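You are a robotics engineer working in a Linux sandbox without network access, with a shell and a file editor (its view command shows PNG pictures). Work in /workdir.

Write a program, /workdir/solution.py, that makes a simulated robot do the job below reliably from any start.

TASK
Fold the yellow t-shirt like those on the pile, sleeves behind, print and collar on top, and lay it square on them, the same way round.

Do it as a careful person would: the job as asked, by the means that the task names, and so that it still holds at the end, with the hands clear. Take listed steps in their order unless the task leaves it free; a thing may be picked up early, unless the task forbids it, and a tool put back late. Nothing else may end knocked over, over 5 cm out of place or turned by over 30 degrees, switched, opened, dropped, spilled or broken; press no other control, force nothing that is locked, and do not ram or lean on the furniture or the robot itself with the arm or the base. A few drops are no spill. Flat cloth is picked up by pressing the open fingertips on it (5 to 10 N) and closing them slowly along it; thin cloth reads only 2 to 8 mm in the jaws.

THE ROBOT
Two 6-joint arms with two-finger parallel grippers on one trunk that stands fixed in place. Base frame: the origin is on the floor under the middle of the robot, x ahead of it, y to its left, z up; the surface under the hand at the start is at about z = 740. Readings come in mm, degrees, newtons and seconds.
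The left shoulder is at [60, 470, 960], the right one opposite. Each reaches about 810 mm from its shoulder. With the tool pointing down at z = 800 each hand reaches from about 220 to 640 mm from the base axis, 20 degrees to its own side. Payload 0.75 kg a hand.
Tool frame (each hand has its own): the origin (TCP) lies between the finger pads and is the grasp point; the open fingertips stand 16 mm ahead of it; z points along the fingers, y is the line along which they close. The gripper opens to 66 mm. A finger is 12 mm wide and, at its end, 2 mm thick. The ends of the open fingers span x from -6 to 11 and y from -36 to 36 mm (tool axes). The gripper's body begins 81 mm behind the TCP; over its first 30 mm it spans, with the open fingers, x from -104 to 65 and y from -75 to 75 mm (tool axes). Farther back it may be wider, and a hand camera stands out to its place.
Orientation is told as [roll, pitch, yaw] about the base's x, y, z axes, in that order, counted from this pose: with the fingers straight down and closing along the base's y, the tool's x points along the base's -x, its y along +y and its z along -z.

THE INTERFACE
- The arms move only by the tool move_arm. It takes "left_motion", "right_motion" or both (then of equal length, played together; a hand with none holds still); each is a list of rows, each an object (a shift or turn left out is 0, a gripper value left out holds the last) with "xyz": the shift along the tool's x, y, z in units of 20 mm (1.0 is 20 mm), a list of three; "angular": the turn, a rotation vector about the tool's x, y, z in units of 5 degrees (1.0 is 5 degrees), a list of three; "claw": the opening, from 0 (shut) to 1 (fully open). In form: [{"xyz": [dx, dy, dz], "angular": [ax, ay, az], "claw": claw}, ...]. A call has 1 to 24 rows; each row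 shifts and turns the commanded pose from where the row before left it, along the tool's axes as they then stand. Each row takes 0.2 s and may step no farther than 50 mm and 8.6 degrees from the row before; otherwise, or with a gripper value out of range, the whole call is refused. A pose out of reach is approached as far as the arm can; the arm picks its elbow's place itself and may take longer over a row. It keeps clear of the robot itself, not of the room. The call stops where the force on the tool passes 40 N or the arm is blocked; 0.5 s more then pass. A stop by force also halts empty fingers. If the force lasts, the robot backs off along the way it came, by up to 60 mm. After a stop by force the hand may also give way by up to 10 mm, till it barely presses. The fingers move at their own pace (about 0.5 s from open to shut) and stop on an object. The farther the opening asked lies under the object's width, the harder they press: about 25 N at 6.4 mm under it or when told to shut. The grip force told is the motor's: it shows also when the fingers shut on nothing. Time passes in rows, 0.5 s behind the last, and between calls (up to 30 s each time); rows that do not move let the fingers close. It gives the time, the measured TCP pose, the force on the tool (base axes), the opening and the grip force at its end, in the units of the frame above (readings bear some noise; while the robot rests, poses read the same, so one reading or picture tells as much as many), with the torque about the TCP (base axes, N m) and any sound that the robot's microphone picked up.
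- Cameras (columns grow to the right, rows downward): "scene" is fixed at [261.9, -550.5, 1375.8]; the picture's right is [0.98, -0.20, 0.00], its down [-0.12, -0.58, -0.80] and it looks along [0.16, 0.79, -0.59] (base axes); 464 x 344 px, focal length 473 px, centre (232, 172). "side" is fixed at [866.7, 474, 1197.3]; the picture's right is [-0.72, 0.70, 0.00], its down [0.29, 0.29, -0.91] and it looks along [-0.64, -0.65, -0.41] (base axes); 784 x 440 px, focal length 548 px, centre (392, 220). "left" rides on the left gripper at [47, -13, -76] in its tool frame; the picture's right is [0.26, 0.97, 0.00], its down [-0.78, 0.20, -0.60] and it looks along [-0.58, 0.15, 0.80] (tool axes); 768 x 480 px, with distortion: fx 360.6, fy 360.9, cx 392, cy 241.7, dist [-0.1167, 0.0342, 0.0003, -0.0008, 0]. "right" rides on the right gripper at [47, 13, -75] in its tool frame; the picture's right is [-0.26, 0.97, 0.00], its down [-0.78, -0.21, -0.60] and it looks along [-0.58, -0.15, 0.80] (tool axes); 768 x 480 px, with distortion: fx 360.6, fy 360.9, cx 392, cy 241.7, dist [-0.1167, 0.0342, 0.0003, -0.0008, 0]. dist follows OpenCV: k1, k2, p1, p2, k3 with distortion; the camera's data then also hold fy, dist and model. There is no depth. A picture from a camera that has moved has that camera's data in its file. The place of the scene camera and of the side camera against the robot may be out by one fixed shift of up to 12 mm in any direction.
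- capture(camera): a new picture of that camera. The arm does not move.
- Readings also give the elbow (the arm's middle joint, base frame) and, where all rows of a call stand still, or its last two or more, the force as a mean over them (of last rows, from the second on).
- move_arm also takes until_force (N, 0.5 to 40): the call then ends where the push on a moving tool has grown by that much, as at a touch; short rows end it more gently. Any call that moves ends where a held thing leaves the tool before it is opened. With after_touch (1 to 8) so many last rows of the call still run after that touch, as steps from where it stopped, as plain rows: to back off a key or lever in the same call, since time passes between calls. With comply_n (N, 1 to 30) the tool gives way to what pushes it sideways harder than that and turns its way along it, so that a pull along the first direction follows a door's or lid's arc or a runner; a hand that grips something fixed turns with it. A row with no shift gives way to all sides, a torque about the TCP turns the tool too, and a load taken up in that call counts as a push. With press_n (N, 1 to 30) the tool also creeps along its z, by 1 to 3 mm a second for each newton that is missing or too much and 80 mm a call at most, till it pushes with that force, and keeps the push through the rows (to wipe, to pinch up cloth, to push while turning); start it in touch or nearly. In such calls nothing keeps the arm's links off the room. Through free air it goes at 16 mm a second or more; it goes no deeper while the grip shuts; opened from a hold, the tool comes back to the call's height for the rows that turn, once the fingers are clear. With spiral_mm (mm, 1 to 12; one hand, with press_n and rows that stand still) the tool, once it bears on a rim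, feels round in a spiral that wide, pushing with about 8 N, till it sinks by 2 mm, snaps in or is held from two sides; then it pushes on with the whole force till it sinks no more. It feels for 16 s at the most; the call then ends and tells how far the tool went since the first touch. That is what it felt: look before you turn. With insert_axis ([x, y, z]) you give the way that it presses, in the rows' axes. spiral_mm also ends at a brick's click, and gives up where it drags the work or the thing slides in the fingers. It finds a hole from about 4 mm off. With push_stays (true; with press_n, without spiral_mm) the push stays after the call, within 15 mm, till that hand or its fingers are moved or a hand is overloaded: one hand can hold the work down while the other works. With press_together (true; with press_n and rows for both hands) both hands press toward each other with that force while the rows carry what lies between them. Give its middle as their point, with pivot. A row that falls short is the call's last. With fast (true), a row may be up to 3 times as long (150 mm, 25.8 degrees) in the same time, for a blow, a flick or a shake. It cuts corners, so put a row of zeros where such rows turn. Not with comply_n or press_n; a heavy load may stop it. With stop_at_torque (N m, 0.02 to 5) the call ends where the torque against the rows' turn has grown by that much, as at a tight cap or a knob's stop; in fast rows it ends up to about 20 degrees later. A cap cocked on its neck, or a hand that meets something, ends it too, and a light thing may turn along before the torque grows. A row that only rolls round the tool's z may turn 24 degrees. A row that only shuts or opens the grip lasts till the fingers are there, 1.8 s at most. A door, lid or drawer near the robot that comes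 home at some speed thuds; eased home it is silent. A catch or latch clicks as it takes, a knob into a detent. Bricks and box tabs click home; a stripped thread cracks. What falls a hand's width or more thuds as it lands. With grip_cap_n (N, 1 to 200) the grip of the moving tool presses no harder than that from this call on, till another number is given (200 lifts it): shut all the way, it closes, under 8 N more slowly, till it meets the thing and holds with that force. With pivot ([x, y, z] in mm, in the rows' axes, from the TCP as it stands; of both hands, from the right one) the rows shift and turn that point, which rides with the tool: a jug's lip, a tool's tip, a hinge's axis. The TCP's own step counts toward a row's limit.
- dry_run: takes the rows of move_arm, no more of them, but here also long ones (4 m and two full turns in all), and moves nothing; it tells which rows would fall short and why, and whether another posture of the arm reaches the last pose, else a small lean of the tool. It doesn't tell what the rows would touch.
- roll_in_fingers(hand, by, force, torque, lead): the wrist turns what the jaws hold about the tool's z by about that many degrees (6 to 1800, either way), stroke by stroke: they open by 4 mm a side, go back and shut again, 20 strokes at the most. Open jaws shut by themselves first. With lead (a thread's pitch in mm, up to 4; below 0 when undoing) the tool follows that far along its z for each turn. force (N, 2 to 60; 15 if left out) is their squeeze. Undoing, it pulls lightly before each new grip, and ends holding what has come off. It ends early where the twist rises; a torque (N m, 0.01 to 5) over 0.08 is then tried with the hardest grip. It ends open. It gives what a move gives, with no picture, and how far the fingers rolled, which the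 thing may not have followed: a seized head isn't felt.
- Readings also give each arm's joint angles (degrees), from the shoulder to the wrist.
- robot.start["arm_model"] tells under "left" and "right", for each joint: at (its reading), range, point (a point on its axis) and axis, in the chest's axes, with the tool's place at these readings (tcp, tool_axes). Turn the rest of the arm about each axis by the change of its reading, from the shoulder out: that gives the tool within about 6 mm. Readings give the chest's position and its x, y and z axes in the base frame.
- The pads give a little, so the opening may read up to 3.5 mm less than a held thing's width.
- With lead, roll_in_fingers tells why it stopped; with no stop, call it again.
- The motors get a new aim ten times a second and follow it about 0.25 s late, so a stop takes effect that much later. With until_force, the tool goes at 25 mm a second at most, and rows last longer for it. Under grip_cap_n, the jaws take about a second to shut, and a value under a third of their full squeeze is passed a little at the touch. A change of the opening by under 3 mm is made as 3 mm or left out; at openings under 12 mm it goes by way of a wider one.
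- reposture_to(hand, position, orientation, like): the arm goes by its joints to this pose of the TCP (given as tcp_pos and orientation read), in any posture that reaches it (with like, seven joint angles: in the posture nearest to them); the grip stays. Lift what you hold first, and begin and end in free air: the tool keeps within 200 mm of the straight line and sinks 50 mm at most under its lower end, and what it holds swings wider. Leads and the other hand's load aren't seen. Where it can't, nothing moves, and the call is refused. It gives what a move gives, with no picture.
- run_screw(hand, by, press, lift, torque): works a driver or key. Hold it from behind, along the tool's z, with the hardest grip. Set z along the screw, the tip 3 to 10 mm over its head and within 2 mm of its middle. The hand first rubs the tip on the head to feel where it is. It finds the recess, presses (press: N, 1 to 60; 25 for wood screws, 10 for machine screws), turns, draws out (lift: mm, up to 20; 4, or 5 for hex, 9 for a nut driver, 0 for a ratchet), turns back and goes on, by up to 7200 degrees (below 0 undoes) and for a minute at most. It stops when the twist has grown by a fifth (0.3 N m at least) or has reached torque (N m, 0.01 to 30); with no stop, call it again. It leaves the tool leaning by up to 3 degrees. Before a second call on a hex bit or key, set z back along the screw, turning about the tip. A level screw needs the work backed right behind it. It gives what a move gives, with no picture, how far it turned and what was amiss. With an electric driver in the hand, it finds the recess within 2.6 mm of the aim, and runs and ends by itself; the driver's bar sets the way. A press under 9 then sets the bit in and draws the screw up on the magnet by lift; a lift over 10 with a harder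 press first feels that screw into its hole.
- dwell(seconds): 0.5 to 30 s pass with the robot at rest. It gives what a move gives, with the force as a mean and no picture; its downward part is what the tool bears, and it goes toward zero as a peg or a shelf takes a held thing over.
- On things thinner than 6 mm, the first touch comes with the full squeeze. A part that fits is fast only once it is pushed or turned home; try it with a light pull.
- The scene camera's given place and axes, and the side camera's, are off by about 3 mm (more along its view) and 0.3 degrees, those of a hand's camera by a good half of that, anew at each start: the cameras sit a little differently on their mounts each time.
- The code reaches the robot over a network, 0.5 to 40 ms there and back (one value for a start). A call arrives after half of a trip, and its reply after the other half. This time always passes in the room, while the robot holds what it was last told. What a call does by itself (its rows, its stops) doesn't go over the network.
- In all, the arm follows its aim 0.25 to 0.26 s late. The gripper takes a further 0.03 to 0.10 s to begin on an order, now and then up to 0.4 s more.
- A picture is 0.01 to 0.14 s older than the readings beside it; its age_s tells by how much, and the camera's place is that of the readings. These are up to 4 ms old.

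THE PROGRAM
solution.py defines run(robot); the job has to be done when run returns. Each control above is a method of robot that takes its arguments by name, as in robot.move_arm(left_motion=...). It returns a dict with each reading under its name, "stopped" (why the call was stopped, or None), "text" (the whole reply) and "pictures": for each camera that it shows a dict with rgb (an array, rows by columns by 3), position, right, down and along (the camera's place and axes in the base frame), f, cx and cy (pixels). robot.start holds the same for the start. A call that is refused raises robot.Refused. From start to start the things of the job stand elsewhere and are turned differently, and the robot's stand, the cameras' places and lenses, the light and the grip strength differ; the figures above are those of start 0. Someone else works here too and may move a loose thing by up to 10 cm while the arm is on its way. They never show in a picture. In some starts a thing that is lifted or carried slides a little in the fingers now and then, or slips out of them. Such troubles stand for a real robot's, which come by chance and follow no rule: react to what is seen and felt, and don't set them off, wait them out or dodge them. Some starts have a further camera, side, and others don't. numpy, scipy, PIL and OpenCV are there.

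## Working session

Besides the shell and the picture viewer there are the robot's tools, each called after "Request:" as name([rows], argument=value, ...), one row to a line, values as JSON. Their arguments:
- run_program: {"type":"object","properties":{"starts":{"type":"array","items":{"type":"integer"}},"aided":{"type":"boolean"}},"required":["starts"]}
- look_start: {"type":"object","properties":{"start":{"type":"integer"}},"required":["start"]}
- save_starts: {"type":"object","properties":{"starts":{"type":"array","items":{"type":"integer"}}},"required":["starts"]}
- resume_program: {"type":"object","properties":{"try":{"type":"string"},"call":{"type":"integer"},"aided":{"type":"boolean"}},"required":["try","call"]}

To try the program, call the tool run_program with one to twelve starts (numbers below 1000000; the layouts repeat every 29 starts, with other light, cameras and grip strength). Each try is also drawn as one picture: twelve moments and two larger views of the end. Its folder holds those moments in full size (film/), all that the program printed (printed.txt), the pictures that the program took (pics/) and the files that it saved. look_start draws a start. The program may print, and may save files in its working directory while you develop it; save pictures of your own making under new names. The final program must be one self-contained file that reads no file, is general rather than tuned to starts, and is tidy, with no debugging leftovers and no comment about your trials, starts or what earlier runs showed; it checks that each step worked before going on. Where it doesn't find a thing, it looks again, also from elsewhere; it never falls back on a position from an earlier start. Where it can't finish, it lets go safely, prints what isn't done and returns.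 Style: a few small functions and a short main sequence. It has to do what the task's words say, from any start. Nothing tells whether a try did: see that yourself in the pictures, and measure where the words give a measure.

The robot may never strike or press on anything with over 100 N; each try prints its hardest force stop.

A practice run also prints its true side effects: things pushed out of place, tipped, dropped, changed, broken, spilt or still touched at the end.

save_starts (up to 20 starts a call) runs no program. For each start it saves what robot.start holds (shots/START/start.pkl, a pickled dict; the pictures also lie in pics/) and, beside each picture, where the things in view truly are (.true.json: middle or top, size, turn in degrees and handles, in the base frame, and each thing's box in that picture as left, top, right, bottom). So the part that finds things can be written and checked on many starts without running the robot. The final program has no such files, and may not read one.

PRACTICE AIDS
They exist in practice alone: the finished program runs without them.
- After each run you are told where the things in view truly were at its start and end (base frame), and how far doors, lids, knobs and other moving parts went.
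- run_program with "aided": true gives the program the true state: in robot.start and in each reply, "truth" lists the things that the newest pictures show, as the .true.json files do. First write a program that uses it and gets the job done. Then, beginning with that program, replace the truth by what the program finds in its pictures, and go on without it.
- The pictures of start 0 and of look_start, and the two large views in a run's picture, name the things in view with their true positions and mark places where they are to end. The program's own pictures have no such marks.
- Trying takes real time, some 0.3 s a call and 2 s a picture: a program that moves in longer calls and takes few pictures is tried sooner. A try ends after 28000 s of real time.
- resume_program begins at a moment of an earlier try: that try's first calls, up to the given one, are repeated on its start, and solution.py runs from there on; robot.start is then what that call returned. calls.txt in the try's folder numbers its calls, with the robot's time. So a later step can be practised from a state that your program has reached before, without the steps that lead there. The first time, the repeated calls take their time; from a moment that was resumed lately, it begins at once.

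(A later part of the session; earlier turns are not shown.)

```bash
cd /workdir; cat src/c_job.py
```

```text
# ---------------------------------------------------------------- handling cloth

def set_down(arms, poses, openings, press):
    """Brings the open fingertips down to these touching poses and past them, allowing for the arms' lag."""
    arms.swift({hand: raised(p, 90) for hand, p in poses.items()}, openings)
    arms.go({hand: raised(p, 28) for hand, p in poses.items()}, step=32)
    lag = {hand: np.r_[(arms.sent[hand] - arms.measured(hand))[:3].clip(-12, 12), 0, 0, 0] for hand in poses}
    arms.go({hand: raised(p + lag[hand], -press) for hand, p in poses.items()}, step=16)


class Bite(NamedTuple):
    """Where the jaws are centred, the direction in which they close, the way into the cloth, and their opening."""
    place: complex
    along: complex
    inward: complex
    opening: float
    tilt: float = 0


def take(arms, bites, top=0):
    """Pinches the cloth with each hand; one that comes up empty tries again farther in."""
    poses, empty = {}, list(bites)
    for attempt in range(3):
        for hand in empty:
            bite = bites[hand]
            poses[hand] = closing(hand, bite.place + 8 * attempt * bite.inward, bite.along, bite.tilt, top)
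        set_down(arms, {hand: poses[hand] for hand in empty}, {hand: bites[hand].opening for hand in empty}, 3 + 2 * attempt)
        arms.grip(empty, 0, grip_cap_n=25)
        empty = [hand for hand in bites if not arms.holds(hand)]
        if not empty:
            return poses
    raise Setback("the fingers found no hold on the cloth")


def carry(arms, paths, step=48):
    arms.go(paths, step)
    check(all(map(arms.holds, paths)), "the cloth slipped out of the fingers")


def let_go(arms, hands, away, opening=28):
    """Opens the fingers, draws them out of the cloth by this shift and lifts them."""
    arms.grip(hands, opening)
    arms.go({hand: [arms.goal[hand] + [away.real, away.imag, up, 0, 0, 0] for up in (28, 95)] for hand in hands}, step=[25, 40])


def lay(arms, ends, yaws, drop, starts):
    """Lifts the shirt by both hands, sets its lower edge down far off and draws it flat towards the robot."""
    lift, draw = {}, {}
    for hand, end, yaw, x in zip(HANDS, ends, yaws, starts):
        now, far = arms.goal[hand], complex(x, end.imag)
        lift[hand] = [pose(flat(now), max(160, now[2] - TABLE), now[5]),
                      pose((flat(now) + far) / 2 - 40, drop + 20, yaw, 10), pose(far, drop + 45, yaw, 20)]
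        draw[hand] = [pose(far, drop + 15, yaw, 20), pose(end + 60, 85, yaw, 22), pose(end, 24, yaw, 22)]
    carry(arms, lift)
    carry(arms, draw)


def nudge(arms, hand, place, shift, turn, top=0):
    """Slides and turns the folded shirt with the open fingertips pressed on its middle."""
    yaw = outward(hand, place + shift / 2) - turn / 2
    path = [touching(hand, place + k * shift, yaw + k * turn, top=top) for k in (0, 1)]
    tilt = max(abs(flat(p[3:])) for p in path)
    path = [touching(hand, place + k * shift, yaw + k * turn, tilt, top) for k in np.linspace(0, 1, 4)]
    set_down(arms, {hand: path[0]}, None, 0)
    lag = arms.goal[hand] - path[0]
    arms.go({hand: [p + lag for p in path[1:]]}, step=20, turn=6)
    arms.go({hand: raised(arms.goal[hand], 80)})


def put_down(arms):
    """After a setback: lays whatever the hands still hold on the free part of the table."""
    holders = [hand for hand in HANDS if arms.holds(hand)]
    for hand in reversed(HANDS):
        with suppress(Setback):
            if hand in holders[:1]:
                side = 1 if hand == "left" else -1
                yaw, now = outward(hand, 420 + 100j), arms.goal[hand]
                arms.go({hand: [pose(flat(now), max(200, now[2] - TABLE), now[5]), pose(430 + 100j, 450, yaw),
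                                pose(400 + 100j + 110j * side, 70, yaw)]})
        with suppress(Setback):
            let_go(arms, [hand], 0j, 50)
            arms.swift({hand: viewpoint(hand, SURVEY[hand])})


# ---------------------------------------------------------------- the job

SURVEY = {"left": 450 + 235j, "right": 430 + 0j}
FOLD, NEAR_X = 114, 308


def hem_place(eyes, wanted):
    """The y nearest to the wanted one at which the hem stays clear of the pile."""
    corners = eyes.pile.frame.world((np.array([1, -1]) * LENGTH + 1j * WIDTH) / 2)
    return max(wanted, corners.imag.max() + 30)


def loose_end(mask, side):
    """A bite on the corner of the shirt that sticks out to this side (1 is left, -1 right)."""
    line, middle = outline(mask), GRID[mask].mean()
    line = line[abs(line - flat(SHOULDER["left"])) < 715]
    check(len(line), "the shirt is out of reach")
    end = line[(.6 * abs(line - middle) + .4 * ((line - middle) / heading(105 * side)).real).argmax()]
    line = line[abs(line - end) < 75]
    out = unit(line.mean() - middle) * heading(25 * side)
    return Bite(farthest(line, out) - 23 * out, 1j * out, -out, 52)


def shoulder_bite(frame):
    return Bite(frame.world(50 + 1j * FOLD), 1j * frame.axis, frame.axis, 40)


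def spread(arms, eyes, side):
    """Hangs the shirt from a loose end and lays it out between that and its lowest corner, which stays held."""
    take(arms, {"left": loose_end(eyes.shirt()[0], side)})
    arms.swift({"right": viewpoint("right", SURVEY["right"])})
    carry(arms, {"left": [pose(400 + 100j, 260, -47), pose(400 + 30j, 630, -52, 70 * heading(-52))]})
    carry(arms, {"left": [pose(400 + 70j, 450, -50, 60 * heading(-50)), pose(400 + 260j, 340, -32, 40 * heading(-32))]})
    eyes.look(scene=False, right=SURVEY["right"])
    cloth = [GRID[mask] for mask in eyes.loose_cloth(eyes.top(), 1500)]
    cloth = np.concatenate([part for part in cloth if part.imag.max() > 60] or cloth)
    end = cloth.imag.min()
    note("tail", end)
    check(end < 170, "the shirt's lowest corner is not on the table")
    take(arms, {"right": Bite(cloth[abs(cloth.imag - end - 17) < 8].mean(), 1, 1j, 52)})
    y, span = hem_place(eyes, -170), min(535, 505 - end)
    lay(arms, (NEAR_X + 1j * (y + span), NEAR_X + 1j * y), (-90, 90), 300, (660, 660))
    let_go(arms, ["left"], 0j, 66)
    return y


def lay_out(arms, eyes, side):
    """Lays the shirt flat with its collar to the left; tells whether its front is up."""
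    for _ in range(4):
        eyes.look(left=480 + 1j * (spread(arms, eyes, side) + 290))
        mask, printed = eyes.shirt()
        frame, clear = collar(outline(mask))
        note("diagonal", clear, printed, bearing(frame.axis), mask.sum() * CELL ** 2)
        if clear and abs(bearing(frame.axis * heading(120))) < 50 and mask.sum() * CELL ** 2 > 90000:
            yaw = take(arms, {"left": shoulder_bite(frame)})["left"][5] - bearing(frame.axis) - 90
            y = hem_place(eyes, -70 if printed else -130)
            lay(arms, (NEAR_X + 20 + 1j * (y + 410), NEAR_X + 1j * y), (yaw, 90), 400, (780, 690))
            let_go(arms, HANDS, -28 + 0j)
            return not printed
        let_go(arms, ["right"], 0j)
        eyes.look(**SURVEY)
        side = -1
    raise Setback("the collar did not come to lie open")


def near_edge(line, frame):
    """The frame at the collar that runs along the near edge, that edge's distance from it, and its waviness."""
    z = frame.local(line)
    edge = z[(z.real > 70) & (z.real < 410) & (z.imag < z.imag.min() + 110)]
    fit = np.polyfit(edge.real, edge.imag, 1)
    return Frame(frame.origin, frame.axis * heading(np.degrees(fit[0]))), -fit[1], np.ptp(edge.imag - np.polyval(fit, edge.real))


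def fold_near_side(arms, eyes, front_up):
    """Turns the shirt over by its far fold line until it lies on its front with the near side folded in."""
    for _ in range(4):
        eyes.look(**SURVEY)
        mask, printed = eyes.shirt()
        line, front_up = outline(mask), front_up or printed
        frame, clear = collar(line)
        check(clear, "the collar does not show")
        along, half, waviness = near_edge(line, frame)
        corner = farthest(line, along.axis * heading(35))
        z = along.local(corner)
        note("flat", front_up, np.round(frame.origin), bearing(frame.axis), bearing(along.axis), half, waviness, np.round(z))
        if not front_up and 80 < half < 130 and waviness < 30 and 430 < z.real < 510 and 245 < half + z.imag < 325:
            return line, along, half
        check(z.real > 380, "the hem does not lie open")
        hem = np.roll(line, -abs(line - corner).argmin())[:26]
        inward = -1j * unit(hem[-1] - hem[5])
        closes, deep, opening = VAR["hem"]
        bites = {"left": shoulder_bite(frame), "right": Bite(hem[15] + deep * inward, inward * closes, inward, opening)}
        poses = take(arms, bites)
        yaws = poses["left"][5] - bearing(frame.axis) - 90, poses["right"][5] - bearing(-inward) - 90
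        gathered = deep + (opening / 2 if closes == 1 else 5)
        y = hem_place(eyes, -70 if front_up else -130) + gathered - 8
        lay(arms, (NEAR_X + 1j * (y + 438 - gathered), NEAR_X + 1j * y), yaws, 365, (790, 690))
        let_go(arms, HANDS, -28 + 0j)
        front_up = not front_up
    raise Setback("the near side did not fold straight")


def fold_far_side(arms, eyes, line, frame, half):
    """Carries the far sleeve and the far corner of the hem over onto the back."""
    fold = 2 * np.clip(half, 103, 113) - half
    outs = {"left": frame.axis * heading(105), "right": frame.axis * heading(45)}
    corners = {hand: farthest(line, out) for hand, out in outs.items()}
    poses = take(arms, {hand: Bite(corners[hand] - 8 * out, out, -out, 40) for hand, out in outs.items()})
    paths = {}
    for hand, height, yaw in ("left", VAR["high"], -90), ("right", 28, 90):
        z = frame.local(corners[hand] - 22 * outs[hand])
        radius = z.imag - fold
        reach = radius - .4 * (height - 20) if hand == "left" else radius + 6
        paths[hand] = [pose(frame.world(complex(z.real, fold + (radius - reach + (radius + reach) * np.cos(k * np.pi)) / 2)),
                            26 + k * (height - 26) + .6 * radius * np.sin(k * np.pi),
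                            poses[hand][5] + k * (yaw - poses[hand][5]), 45j * k * frame.axis) for k in np.linspace(.2, 1, 5)]
    carry(arms, paths)
    let_go(arms, HANDS, -45j * frame.axis, 34)


def fold_hem(arms, eyes):
    """Draws the strip in by its hem and drops the hem on the shoulders."""
    eyes.look(**SURVEY)
    mask = eyes.shirt()[0]
    frame, length, width, bulge = strip = box(mask, 1j)
    note("strip", np.round(frame.origin), bearing(frame.axis), strip[1:])
    check(420 < length < 510 and 170 < width < 250 and bulge < 45, "the sides are not folded square")
    z = frame.local(outline(mask))
    sides = z.imag[abs(z.real + length / 2 - 25) < 15]
    axis = frame.axis
    poses = take(arms, {"left": Bite(frame.world(complex(13 - length / 2, sides.min() + 13)), 1j * axis, axis * heading(45), 44, 44),
                        "right": Bite(frame.world(complex(13 - length / 2, sides.max() - 13)), 1j * axis, axis * heading(-45), 44, 35)})
    way = (-10, 120), (-90, 250), (-15, 215), (70, 170), (125, 115), (VAR["ahead"], VAR["drop"])
    paths = {}
    for hand, side, sag, tilts in ("left", -1, 15, (45, 55, 50, 50, 55, 55)), ("right", 1, 5, (35, 40, 30, 25, 20, 20)):
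        start = frame.world(complex(25 - length / 2, frame.local(flat(poses[hand])).imag + 4 * side))
        paths[hand] = [pose(start + ahead * axis, height + sag * (height > 200), bearing(side * axis), tilt * side * axis)
                       for (ahead, height), tilt in zip(way, tilts)]
    carry(arms, paths, 35)
    let_go(arms, HANDS, 25 * axis, 40)


def folded(eyes, axis):
    """The rectangle of the folded shirt on the table, and its mask."""
    mask = eyes.shirt()[0]
    found = box(mask, axis)
    note("bundle", np.round(found.frame.origin), bearing(found.frame.axis), found[1:])
    check(abs(found.length - LENGTH) < 50 and abs(found.width - WIDTH) < 45 and found.bulge < 45,
          "the shirt is not folded to the pile's size")
    return found, mask


def peel(arms, eyes, shirt):
    """Takes the folded shirt by its fold and rolls it over its collar end onto its back."""
    frame, length, *_ = shirt
    fold = frame.world(-length / 2)
    yaw = take(arms, {"left": Bite(fold + 10 * frame.axis, frame.axis, frame.axis, 46)})["left"][5]
    way = (-10, 70, 0), (-40, 150, 0), (40, 170, 10), (150, 170, 20), (235, 150, 25), (305, 90, 30), (355, 40, 30)
    carry(arms, {"left": [pose(fold + ahead * frame.axis, height, yaw, -lean * frame.axis) for ahead, height, lean in way]}, 35)
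    let_go(arms, ["left"], 35 * frame.axis, 33)
    return Frame(fold + 240 * frame.axis, -frame.axis)


def stage(pile):
    """Where the folded shirt waits to be drawn onto the pile."""
    towards = np.clip(bearing(pile.axis), *np.degrees(np.arcsin(np.clip((pile.origin.real - np.array([540, 380])) / 280, -1, 1))))
    towards = np.clip(towards, bearing(pile.axis) - 20, bearing(pile.axis) + 20)
    return Frame(pile.origin + 275j * heading(towards) / np.cos(np.radians(towards) - np.angle(pile.axis)), pile.axis)


def swing_round(arms, eyes, shirt):
    """Lifts the folded shirt by both shoulders, turns it and lays it on its back, the same way round as the pile."""
    frame, length, width, _ = shirt
    sides = {"left": -1, "right": 1}
    poses = take(arms, {hand: Bite(frame.world(complex(length / 2 - 30, side * (width / 2 - 20))), frame.axis * heading(VAR["corner"] * side),
                                   -frame.axis * heading(45 * side), 58, VAR["tilt"]) for hand, side in sides.items()})
    half, goal = width / 2 - 24, stage(eyes.pile.frame)
    for place in np.linspace(goal.origin, 400 + 1j * max(goal.origin.imag, -20), 20):
        goal = Frame(place, goal.axis)
        if all(abs(goal.world(100 - 1j * side * half) - flat(SHOULDER[hand])) < 690 for hand, side in sides.items()):
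            break
    turn = wrap(bearing(-goal.axis / frame.axis))
    hang = frame.world(length / 2 - 170)
    way = [(frame.world(length / 2 - back), height, 0) for back, height in ((45, 90), (120, 200), (170, 285))]
    way += [(hang + k * (goal.world(-110) - hang), 285, k) for k in (.25, .5, .75, 1)]
    way += [(goal.world(ahead), height, 1) for ahead, height in ((-105, 225), (-10, 160), (65, 85), (100, 42))]
    paths = {hand: [] for hand in HANDS}
    for hand, side in sides.items():
        for place, height, k in way:
            out = 1j * side * frame.axis * heading(k * turn)
            paths[hand].append(pose(place + half * out, height, poses[hand][5] + k * turn, -20 * out))
    carry(arms, paths, 32)
    let_go(arms, HANDS, 25 * goal.axis, 40)
    return goal


def turn_over(arms, eyes):
    eyes.look(left=430 + 60j)
    shirt = folded(eyes, 1j)[0]
    if VAR["stop"] == "bundle":
        raise _Enough
    if VAR["turn"] == "peel":
        return peel(arms, eyes, shirt)
    if VAR["turn"] == "first":
        nudge(arms, "left", shirt.frame.origin, 430 + 30j - shirt.frame.origin, 90)
        eyes.look(left=430 + 30j)
        shirt = folded(eyes, -1)[0]
    return swing_round(arms, eyes, shirt)


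def bring_beside_pile(arms, eyes, frame):
    """Turns and slides the folded shirt until it lies beside the pile, the same way round."""
    for attempt in range(6):
        places = {"left": frame.origin + 60j} if frame.origin.imag > -120 else {}
        eyes.look(right=eyes.pile.frame.origin + (0 if places else 40j), **places)
        eyes.find_pile()
        found, mask = folded(eyes, frame.axis)
        frame, logo = found.frame, eyes.top(10).logo(mask)
        check(logo, "the print is not on top")
        pile = eyes.pile.frame
        shift, turn = stage(pile).origin - frame.origin, bearing(pile.axis / frame.axis)
        note("stage", np.round(pile.origin), bearing(pile.axis), eyes.pile[1:], np.round(shift), turn, np.round(frame.local(logo.origin)), bearing(logo.axis / frame.axis))
        if abs(shift) < 22 and abs(turn) < 6:
            return found, logo
        need = {hand: abs(frame.origin + np.array([0, shift]) - flat(SHOULDER[hand])).max() for hand in HANDS}
        hand = min(HANDS, key=need.get)
        if need[hand] > (615 if abs(turn) > 30 else 670):
            hand, z = min(HANDS, key=lambda hand: abs(frame.origin - flat(SHOULDER[hand]))), pile.local(415 + 0j)
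            shift = pile.world(complex(z.real, max(z.imag, 275))) - frame.origin
        nudge(arms, hand, frame.origin, shift, turn + 4 * np.sign(turn))
        frame = Frame(frame.origin + shift, pile.axis)
    raise Setback("the shirt did not come to lie beside the pile")


def draw_onto_pile(arms, eyes, shirt):
    """Takes the folded shirt by the side that faces the pile and draws it up onto it."""
    pile, across = eyes.pile.frame, 1j * shirt.frame.axis
    back = unit(shirt.frame.origin - pile.origin)
    along = -np.clip((back / across).imag / (back / across).real, -.45, .45) * -shirt.width / 2
    yaw = take(arms, {"right": Bite(shirt.frame.world(complex(along, 12 - shirt.width / 2)), across, across, 56)})["right"][5]
    end = pile.world(complex(along, 8 - shirt.width / 2))
    way = (250, 90, 0), (220, 140, 5), (160, 150, 10), (80, 130, 20), (0, 75, 30)
    carry(arms, {"right": [pose(end + before * back, height, yaw, lean * across) for before, height, lean in way]}, 35)
    let_go(arms, ["right"], -35 * across, 33)


def square_up(arms, eyes, shirt, logo):
    """Finds the shirt on the pile by its print, and nudges it until it lies square."""
    pile = eyes.pile.frame
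    for attempt in range(4):
        eyes.look(right=pile.origin)
        seen = eyes.top(PILE_HEIGHT + 10).logo(abs(GRID - pile.origin) < 170)
        check(seen, "the print does not show on the pile")
        frame = Frame(seen.world(logo.local(shirt.frame.origin)), seen.axis * shirt.frame.axis / logo.axis)
        shift, turn = pile.origin - frame.origin, bearing(pile.axis / frame.axis)
        note("on pile", np.round(-shift / pile.axis), -turn)
        if abs(shift) < 8 and abs(turn) < 4 or attempt == 3:
            break
        check(abs(shift) < 50 and abs(turn) < 25, "the shirt lies askew on the pile")
        nudge(arms, "right", frame.origin, shift + 5 * unit(shift), turn + 2 * np.sign(turn), PILE_HEIGHT)
    check(abs(shift) < 18 and abs(turn) < 7, "the shirt lies askew on the pile")


def locate_pile(eyes):
    for place in 480 - 480j, 440 - 280j, 520 - 380j:
        if eyes.find_pile():
            return
        eyes.look(left=ASIDE["left"], right=eyes.pile.frame.origin if eyes.pile else place)
    check(eyes.find_pile() or eyes.pile, "the pile is not in sight")


def run(robot):
    arms = Arms(robot)
    eyes = Eyes(robot, arms)
    for attempt in range(VAR["attempts"]):
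        try:
            if attempt:
                eyes.look(**SURVEY)
            else:
                locate_pile(eyes)
            front_up = lay_out(arms, eyes, 1 if attempt else -1)
            fold_far_side(arms, eyes, *fold_near_side(arms, eyes, front_up))
            fold_hem(arms, eyes)
            shirt, logo = bring_beside_pile(arms, eyes, turn_over(arms, eyes))
            draw_onto_pile(arms, eyes, shirt)
            square_up(arms, eyes, shirt, logo)
            print("The shirt lies folded on the pile.")
            return
        except Setback as setback:
            print("Setback:", setback)
            put_down(arms)
    print("Not done: the shirt is not folded on the pile.")
```

```bash
cd /workdir; cat src/exp.py; cat src/dbg.py; cat tmp/build.py
```

```text
def shot():
    for c in 'scene', 'side': robot.capture(c)

def see(axis, place=430 + 60j):
    eyes.look(left=place)
    found = box(eyes.shirt()[0], axis)
    note("bundle", np.round(found.frame.origin), bearing(found.frame.axis), found[1:])
    return found

def hem(inset=13, ahead=160, drop=70, lt=55, away=25):
    eyes.look(**SURVEY)
    mask = eyes.shirt()[0]
    frame, length, width, bulge = strip = box(mask, 1j)
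    z = frame.local(outline(mask))
    sides = z.imag[abs(z.real + length / 2 - 25) < 15]
    axis = frame.axis
    poses = take(arms, {"left": Bite(frame.world(complex(inset - length / 2, sides.min() + 13)), 1j * axis, axis * heading(45), 44, 44),
                        "right": Bite(frame.world(complex(inset - length / 2, sides.max() - 13)), 1j * axis, axis * heading(-45), 44, 40)})
    way = (-10, 120), (-90, 250), (-15, 215), (70, 170), (ahead - 35, 115), (ahead, drop)
    paths = {}
    for hand, side, sag, tilts in ("left", -1, 15, (45, 55, 50, 50, 55, lt)), ("right", 1, 5, (35, 40, 30, 20, 10, 0)):
        start = frame.world(complex(25 - length / 2, frame.local(flat(poses[hand])).imag + 4 * side))
        paths[hand] = [pose(start + a * axis, height + sag * (height > 200), bearing(side * axis), tilt * side * axis)
                       for (a, height), tilt in zip(way, tilts)]
    carry(arms, paths, 35)
    shot()
    let_go(arms, HANDS, away * axis, 40)

def roll(places, d, way, opening=50, tilt=20, away=35, split=2):
    """both hands bite at places, closing along d, and travel (ahead, height, lean forward)"""
    side = unit(places[0] - places[1])
    poses = take(arms, {hand: Bite(p, d, d, opening, tilt) for hand, p in zip(HANDS, places)})
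    paths = {hand: [pose(p + a * d, h, bearing(-s * side), -tilt * s * side + lean * d) for a, h, lean in way] for hand, p, s in zip(HANDS, places, (1, -1))}
    carry(arms, {h: p[:split] for h, p in paths.items()}, 35); shot()
    carry(arms, {h: p[split:] for h, p in paths.items()}, 35); shot()
    let_go(arms, HANDS, away * d, 36)

def turn(b, to, by):
    nudge(arms, "left", b.frame.origin, to - b.frame.origin, by)
    return see(b.frame.axis * heading(by), to)

def E1():
    hem(); b = turn(see(1j), 405 + 30j, 94); f, L, W, _ = b
    roll([f.world(complex(10 - L / 2, s * (W / 2 - 25))) for s in (-1, 1)], f.axis,
         [(-30, 70, 0), (-115, 165, -20), (20, 170, -20), (110, 100, -25), (180, 32, -22)])
    see(1)

def E2():
    hem(6, 190, 55, 70, 35); b = turn(see(1j), 430 + 20j, 118); f, L, W, _ = b
    roll([f.world(complex(L / 2 - 32, s * (W / 2 - 25))) for s in (-1, 1)], -f.axis,
         [(0, 90, 10), (-30, 215, 0), (80, 180, 0), (180, 100, 0), (235, 36, 0)], 62)
    see(1)

def E3():
    hem(6, 190, 55, 70, 35); f, L, W, _ = see(1j)
    roll([f.world(complex(u, 12 - W / 2)) for u in (L / 2 - 50, 25 - L / 2)], 1j * f.axis,
         [(-10, 80, 0), (-60, 180, -15), (40, 170, -20), (130, 100, -25), (185, 34, -25)], 56)
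    see(1j)

def spot(pile):
    for place in np.linspace(stage(pile).origin, 430 + 1j * max(stage(pile).origin.imag, 0), 20):
        goal = Frame(place, pile.axis)
        if all(abs(goal.world(150 + 85j * s) - flat(SHOULDER[hand])) < 715 for hand, s in zip(HANDS, (1, -1))): break
    return goal

def wheel(b, H=220, twist=0, step=35, deep=10):
    f, L, W, _ = b
    half, goal = W / 2 - 25, spot(eyes.pile.frame)
    poses = take(arms, {hand: Bite(f.world(complex(deep - L / 2, s * half)), f.axis, f.axis, 40 + deep, 20) for hand, s in zip(HANDS, (-1, 1))})
    by = bearing(-goal.axis / f.axis * heading(-90)) + 90
    F, apex = f.world(deep - L / 2), goal.world(180)
    way = [(F + 10 - 15 * f.axis, 60, .1, 0), ((F + apex) / 2 - 25 * f.axis, 140, .55, 0), (apex, H, 1, 15), (goal.world(95), H, 1, 20),
           (goal.world(10), .7 * H, 1, 20), (goal.world(-70), 70, 1, 22), (goal.world(-112), 32, 1, 22)]
    paths = {}
    for hand, s in zip(HANDS, (-1, 1)):
        off = poses[hand][5] - bearing(-1j * s * f.axis)
        off = wrap(off)
        paths[hand] = []
        for place, h, k, lean in way:
            out = 1j * s * f.axis * heading(k * by)
            yaw = poses[hand][5] + k * (wrap(bearing(1j * s * goal.axis) - outward(hand, goal.origin)) + outward(hand, goal.origin) - poses[hand][5])
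            paths[hand].append(pose(place + half * out, h, yaw, (1 - k) * flat(poses[hand][3:]) + k * (-20 * out + lean * goal.axis)))
    note("goal", goal.origin, by)
    if twist: carry(arms, paths, step)
    else:
        carry(arms, {h: p[:3] for h, p in paths.items()}, step); shot()
        carry(arms, {h: p[3:] for h, p in paths.items()}, step)
    shot()
    let_go(arms, HANDS, -30 * goal.axis, 36)
    return see(goal.axis, goal.origin + 60j)

def E4(H=220, twist=0, step=35, climb=False, **k):
    hem(**k); b = wheel(see(1j), H, twist, step)
    if climb:
        draw_onto_pile(arms, eyes, b); eyes.look(right=eyes.pile.frame.origin); shot()

def E5(H=220, twist=0, step=35, climb=False, by=110, deep=10, **k):
    hem(**k); b = wheel(turn(see(1j), 410 + 20j, by), H, twist, step, deep)
    if climb:
        draw_onto_pile(arms, eyes, b); eyes.look(right=eyes.pile.frame.origin); shot()

def hem2(mode, shift=12, ahead=160, drop=60, narrow=0):
    eyes.look(**SURVEY)
    mask = eyes.shirt()[0]
    frame, length, width, bulge = strip = box(mask, 1j)
    note("strip", np.round(frame.origin), bearing(frame.axis), strip[1:])
    z = frame.local(outline(mask))
    sides = z.imag[abs(z.real + length / 2 - 25) < 15]
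    axis = frame.axis
    if mode == "across":
        at = {"left": complex(13 - length / 2, sides.min() + 13), "right": complex(13 - length / 2, sides.max() - 13)}
        poses = take(arms, {"left": Bite(frame.world(at["left"]), 1j * axis, axis * heading(45), 44, 44),
                            "right": Bite(frame.world(at["right"]), 1j * axis, axis * heading(-45), 44, 35)})
        yaws = bearing(-axis), bearing(axis)
    else:
        at = {"left": complex(12 - length / 2, sides.min() + 24), "right": complex(12 - length / 2, sides.max() - 22)}
        take(arms, {"left": Bite(frame.world(at["left"]), axis, axis, 50)})
        arms.go({"left": pose(frame.world(at["left"]) + 10, 45, -65, 48 * heading(-70))})
        p = touching("right", frame.world(at["right"]), 160)
        set_down(arms, {"right": p}, {"right": 50}, 3); arms.grip(["right"], 0, grip_cap_n=25)
        yaws = -45, 165
    way = (-10, 120), (-90, 250), (-15, 215), (70, 170), (ahead - 35, 110), (ahead, drop)
    paths = {}
    for hand, side, sag, tilts, yaw in ("left", -1, 15, (45, 55, 50, 50, 55, 55), yaws[0]), ("right", 1, 5, (25, 35, 30, 20, 10, 0), yaws[1]):
        start = frame.world(complex(25 - length / 2, at[hand].imag - narrow * (side < 0) * side))
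        paths[hand] = [pose(start + (a + 1j * shift * (a > 0)) * axis, height + sag * (height > 200), yaw, tilt * side * axis) for (a, height), tilt in zip(way, tilts)]
    carry(arms, paths, 35)
    shot()
    let_go(arms, HANDS, 25 * axis, 36)

def climb(shirt, deep=22, opening=66, H=150, lean=20):
    pile, across = eyes.pile.frame, 1j * shirt.frame.axis
    yaw = take(arms, {"right": Bite(shirt.frame.world(complex(0, deep - shirt.width / 2)), across, across, opening)})["right"][5]
    yaw += bearing(pile.axis / shirt.frame.axis)
    end, back = pile.world(complex(0, deep - 4 - shirt.width / 2)), 1j * pile.axis
    way = (255, 90, 0), (215, H - 10, 0), (160, H, 0), (80, H - 20, lean / 2), (0, 75, lean)
    path = [pose(end + before * back, height, yaw, lean * back) for before, height, lean in way]
    carry(arms, {"right": path[:3]}, 35); shot()
    carry(arms, {"right": path[3:]}, 35)
    let_go(arms, ["right"], -35 * back, 36)
    eyes.look(right=eyes.pile.frame.origin); shot()

def E6(mode, H=215, **k):
    hem2(mode, **k); b = wheel(turn(see(1j), 410 + 20j, 100), H, 1, 45, 18); climb(b)

def climb2(shirt, way, deep=18, opening=60, u=0, stop=3):
    pile, across = eyes.pile.frame, 1j * shirt.frame.axis
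    at = shirt.frame.world(complex(u, deep - shirt.width / 2))
    yaw = take(arms, {"right": Bite(at, across, across, opening)})["right"][5] + bearing(pile.axis / shirt.frame.axis)
    end, back = pile.world(complex(u, deep - 4 - shirt.width / 2)), 1j * pile.axis
    note("from", np.round((at - end) / back))
    path = [pose(end + before * back, height, yaw, lean * back) for before, height, lean in way]
    carry(arms, {"right": path[:stop]}, 30); shot()
    carry(arms, {"right": path[stop:]}, 30)
    let_go(arms, ["right"], -30 * back, 36)
    eyes.look(right=eyes.pile.frame.origin); shot()

LOW = (245, 60, 0), (220, 115, 0), (165, 120, 0), (140, 80, 15), (0, 72, 25)
LATE = (255, 90, 0), (215, 150, 0), (130, 175, 0), (45, 165, 0), (12, 120, 10), (0, 75, 20)

def E7(way, H=232, **k):
    hem2("across", **k); b = wheel(turn(see(1j), 410 + 20j, 100), H, 0, 35, 12); climb2(b, way, stop=4)


# ================================================================ development only
import time as _time, traceback as _tb
np.set_printoptions(suppress=True, precision=1, linewidth=200)
_LOG = open("log.txt", "w")
VAR = dict(attempts=3, until=120, cap=1e9, high=45, hem=(1, 14, 60), ahead=160, drop=70, stop=None, turn="direct", corner=45, tilt=0, shots=())
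_S = dict(t=0, n=0, k=0)
def _f(a):
    if isinstance(a, (float, np.floating)): return f"{a:.1f}"
    if isinstance(a, tuple): return "(" + " ".join(map(_f, a)) + ")"
    return str(a)
def note(*a):
    print(f"{_S['t']:.0f}s #{_S['n']}", *map(_f, a), file=_LOG, flush=True)
class _Robot:
    def __init__(s, r): s.r, s.start, s.Refused = r, r.start, r.Refused
    def move_arm(s, **k):
        L = s.r.move_arm(**k); _S['t'] = L['t']; _S['n'] += 1
        if L['t'] > VAR['cap']: raise _Enough
        extra = [l for l in L['text'].split('\n') if l and ':' not in l[:32] and 'joints allow' not in l]
        if L['stopped'] or extra: note("!!", L['stopped'], extra)
        return L
    def capture(s, camera):
        L = s.r.capture(camera=camera); _S['n'] += 1
        for t in L.get('truth') or []:
            if 'own_corners' in t: _S['truth'] = t
            elif 'size' in t and t['centre'][2] > 760: _S['pile'] = t
        return L
_call = Arms.call
def _logged(s, rows, **o):
    ok = _call(s, rows, **o)
    for h in rows:
        note("  .", h, len(rows[h]), s.sent[h].round(), "err", (s.measured(h) - s.sent[h])[:3].round(), "F", np.round(s.reply[h + "_force"]), "w", s.reply[h + "_gripper_width"])
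    if (VAR['shots'] == 1 or _S.get('step') in VAR['shots']) and any(map(s.holds, HANDS)):
        for c in 'scene', 'side':
            if c in s.robot.start['pictures']: s.robot.capture(c)
    return ok
Arms.call = _logged
def _save(eyes):
    im = np.zeros((*SHAPE, 3), np.uint8); best = np.zeros(SHAPE)
    for v in eyes.views:
        c, steep, _ = v.from_above(6); u = steep > best; best[u] = steep[u]; im[u] = np.clip(np.exp(c[u]) - 3, 0, 255)
    _S['k'] += 1
    cv2.imwrite(f"top{_S['k']:02d}_{_S.get('step')}.png", im[..., ::-1])
    t = _S.pop('truth', None)
    note("LOOK", _S['k'], _S.get('step'), "fix", [v.fix.round(2).tolist() for v in eyes.views])
    if t: note("  truth", {k: v for k, v in t.items() if k not in ("name", "box")}, _S.pop('pile', {}).get('centre'))
_look = Eyes.look
def _looked(s, *a, **k):
    _look(s, *a, **k); _save(s)
Eyes.look = _looked
class _Enough(Exception): pass
def _wrap(name):
    f = globals()[name]
    def g(*a, **k):
        old = _S.get('step'); _S['step'] = name; note("STEP", name)
        if name == 'locate_pile': _save(a[0]); note('left edge', a[0].left_edge)
        try: return f(*a, **k)
        except Setback as e: note("SETBACK", name, e); raise
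        finally:
            _S['step'] = old
            if name == 'put_down' and _S['t'] > VAR['until']: raise _Enough
    globals()[name] = g
for _n in "locate_pile spread lay_out fold_near_side fold_far_side fold_hem turn_over swing_round peel bring_beside_pile draw_onto_pile square_up put_down".split(): _wrap(_n)
_run = run
def resumed(robot):
    r = _Robot(robot); r.start = dict(robot.start, pictures={})
    for n in "scene", "side":
        try: r.start['pictures'][n] = r.capture(n)['pictures'][n]
        except Exception: pass
    q = open('/workdir/tmp/queue.txt').read().split('\n'); open('/workdir/tmp/queue.txt', 'w').write('\n'.join(q[1:])); note('EXP', q[0])
    arms = Arms(r); import re, glob
    for hand in HANDS:  # the commanded pose of the earlier try
        for f in glob.glob('/workdir/runs/' + q[0].split('#')[1].strip() + '*/log.txt'):
            P = [np.array(m.split(), float) for m in re.findall(r'\. ' + hand + r' \d+ \[([^]]*)\] err \[([^]]*)\]', open(f).read()) for m in [m[0] + ' ' + m[1]]]
            p = min(P, key=lambda p: np.linalg.norm(p[:3] + p[6:] - arms.goal[hand][:3]))
            note('sync', hand, p, arms.goal[hand]); arms.goal[hand] = arms.sent[hand] = p[:6]
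    eyes = Eyes(r, arms); locate_pile(eyes)
    globals().update(arms=arms, eyes=eyes, robot=r)
    try: exec(open('/workdir/src/exp.py').read() + '\n' + q[0], globals())
    except Setback as e: print('Setback', e)
def run(robot):
    note("clock", _time.strftime('%H:%M:%S'))
    if robot.start.get('t', 0) > 1:
        try: resumed(robot)
        except _Enough: pass
        except Exception: note("CRASH", _tb.format_exc()); print('crash')
        return note("END", _time.strftime('%H:%M:%S'))
    key = round(robot.start['left_tcp_pos'][0] + 1000 * robot.start['left_tcp_pos'][1])
    VAR.update(_VARIANTS.get(key, {})); note("VAR", VAR)
    try: _run(_Robot(robot))
    except _Enough: pass
    except Exception: note("CRASH", _tb.format_exc()); print('crash')
    note("END", _time.strftime('%H:%M:%S'))
# build.py [final] | build.py "start:dict" ...
import sys,pickle
src=''.join(open(f'/workdir/src/{f}.py').read() for f in ('a_move','b_see','c_job'))
if sys.argv[1:]!=['final']:
    V={}
    for a in sys.argv[1:]:
        ss,d=a.split(':',1)
        for s in ss.split(','):
            p=pickle.load(open(f'/workdir/shots/{s}/start.pkl','rb'))['left_tcp_pos']; V[round(p[0]+1000*p[1])]=eval(f'dict({d})')
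    src+=open('/workdir/src/dbg.py').read()+f'_VARIANTS = {V!r}\n'
open('/workdir/solution.py','w').write(src)
```

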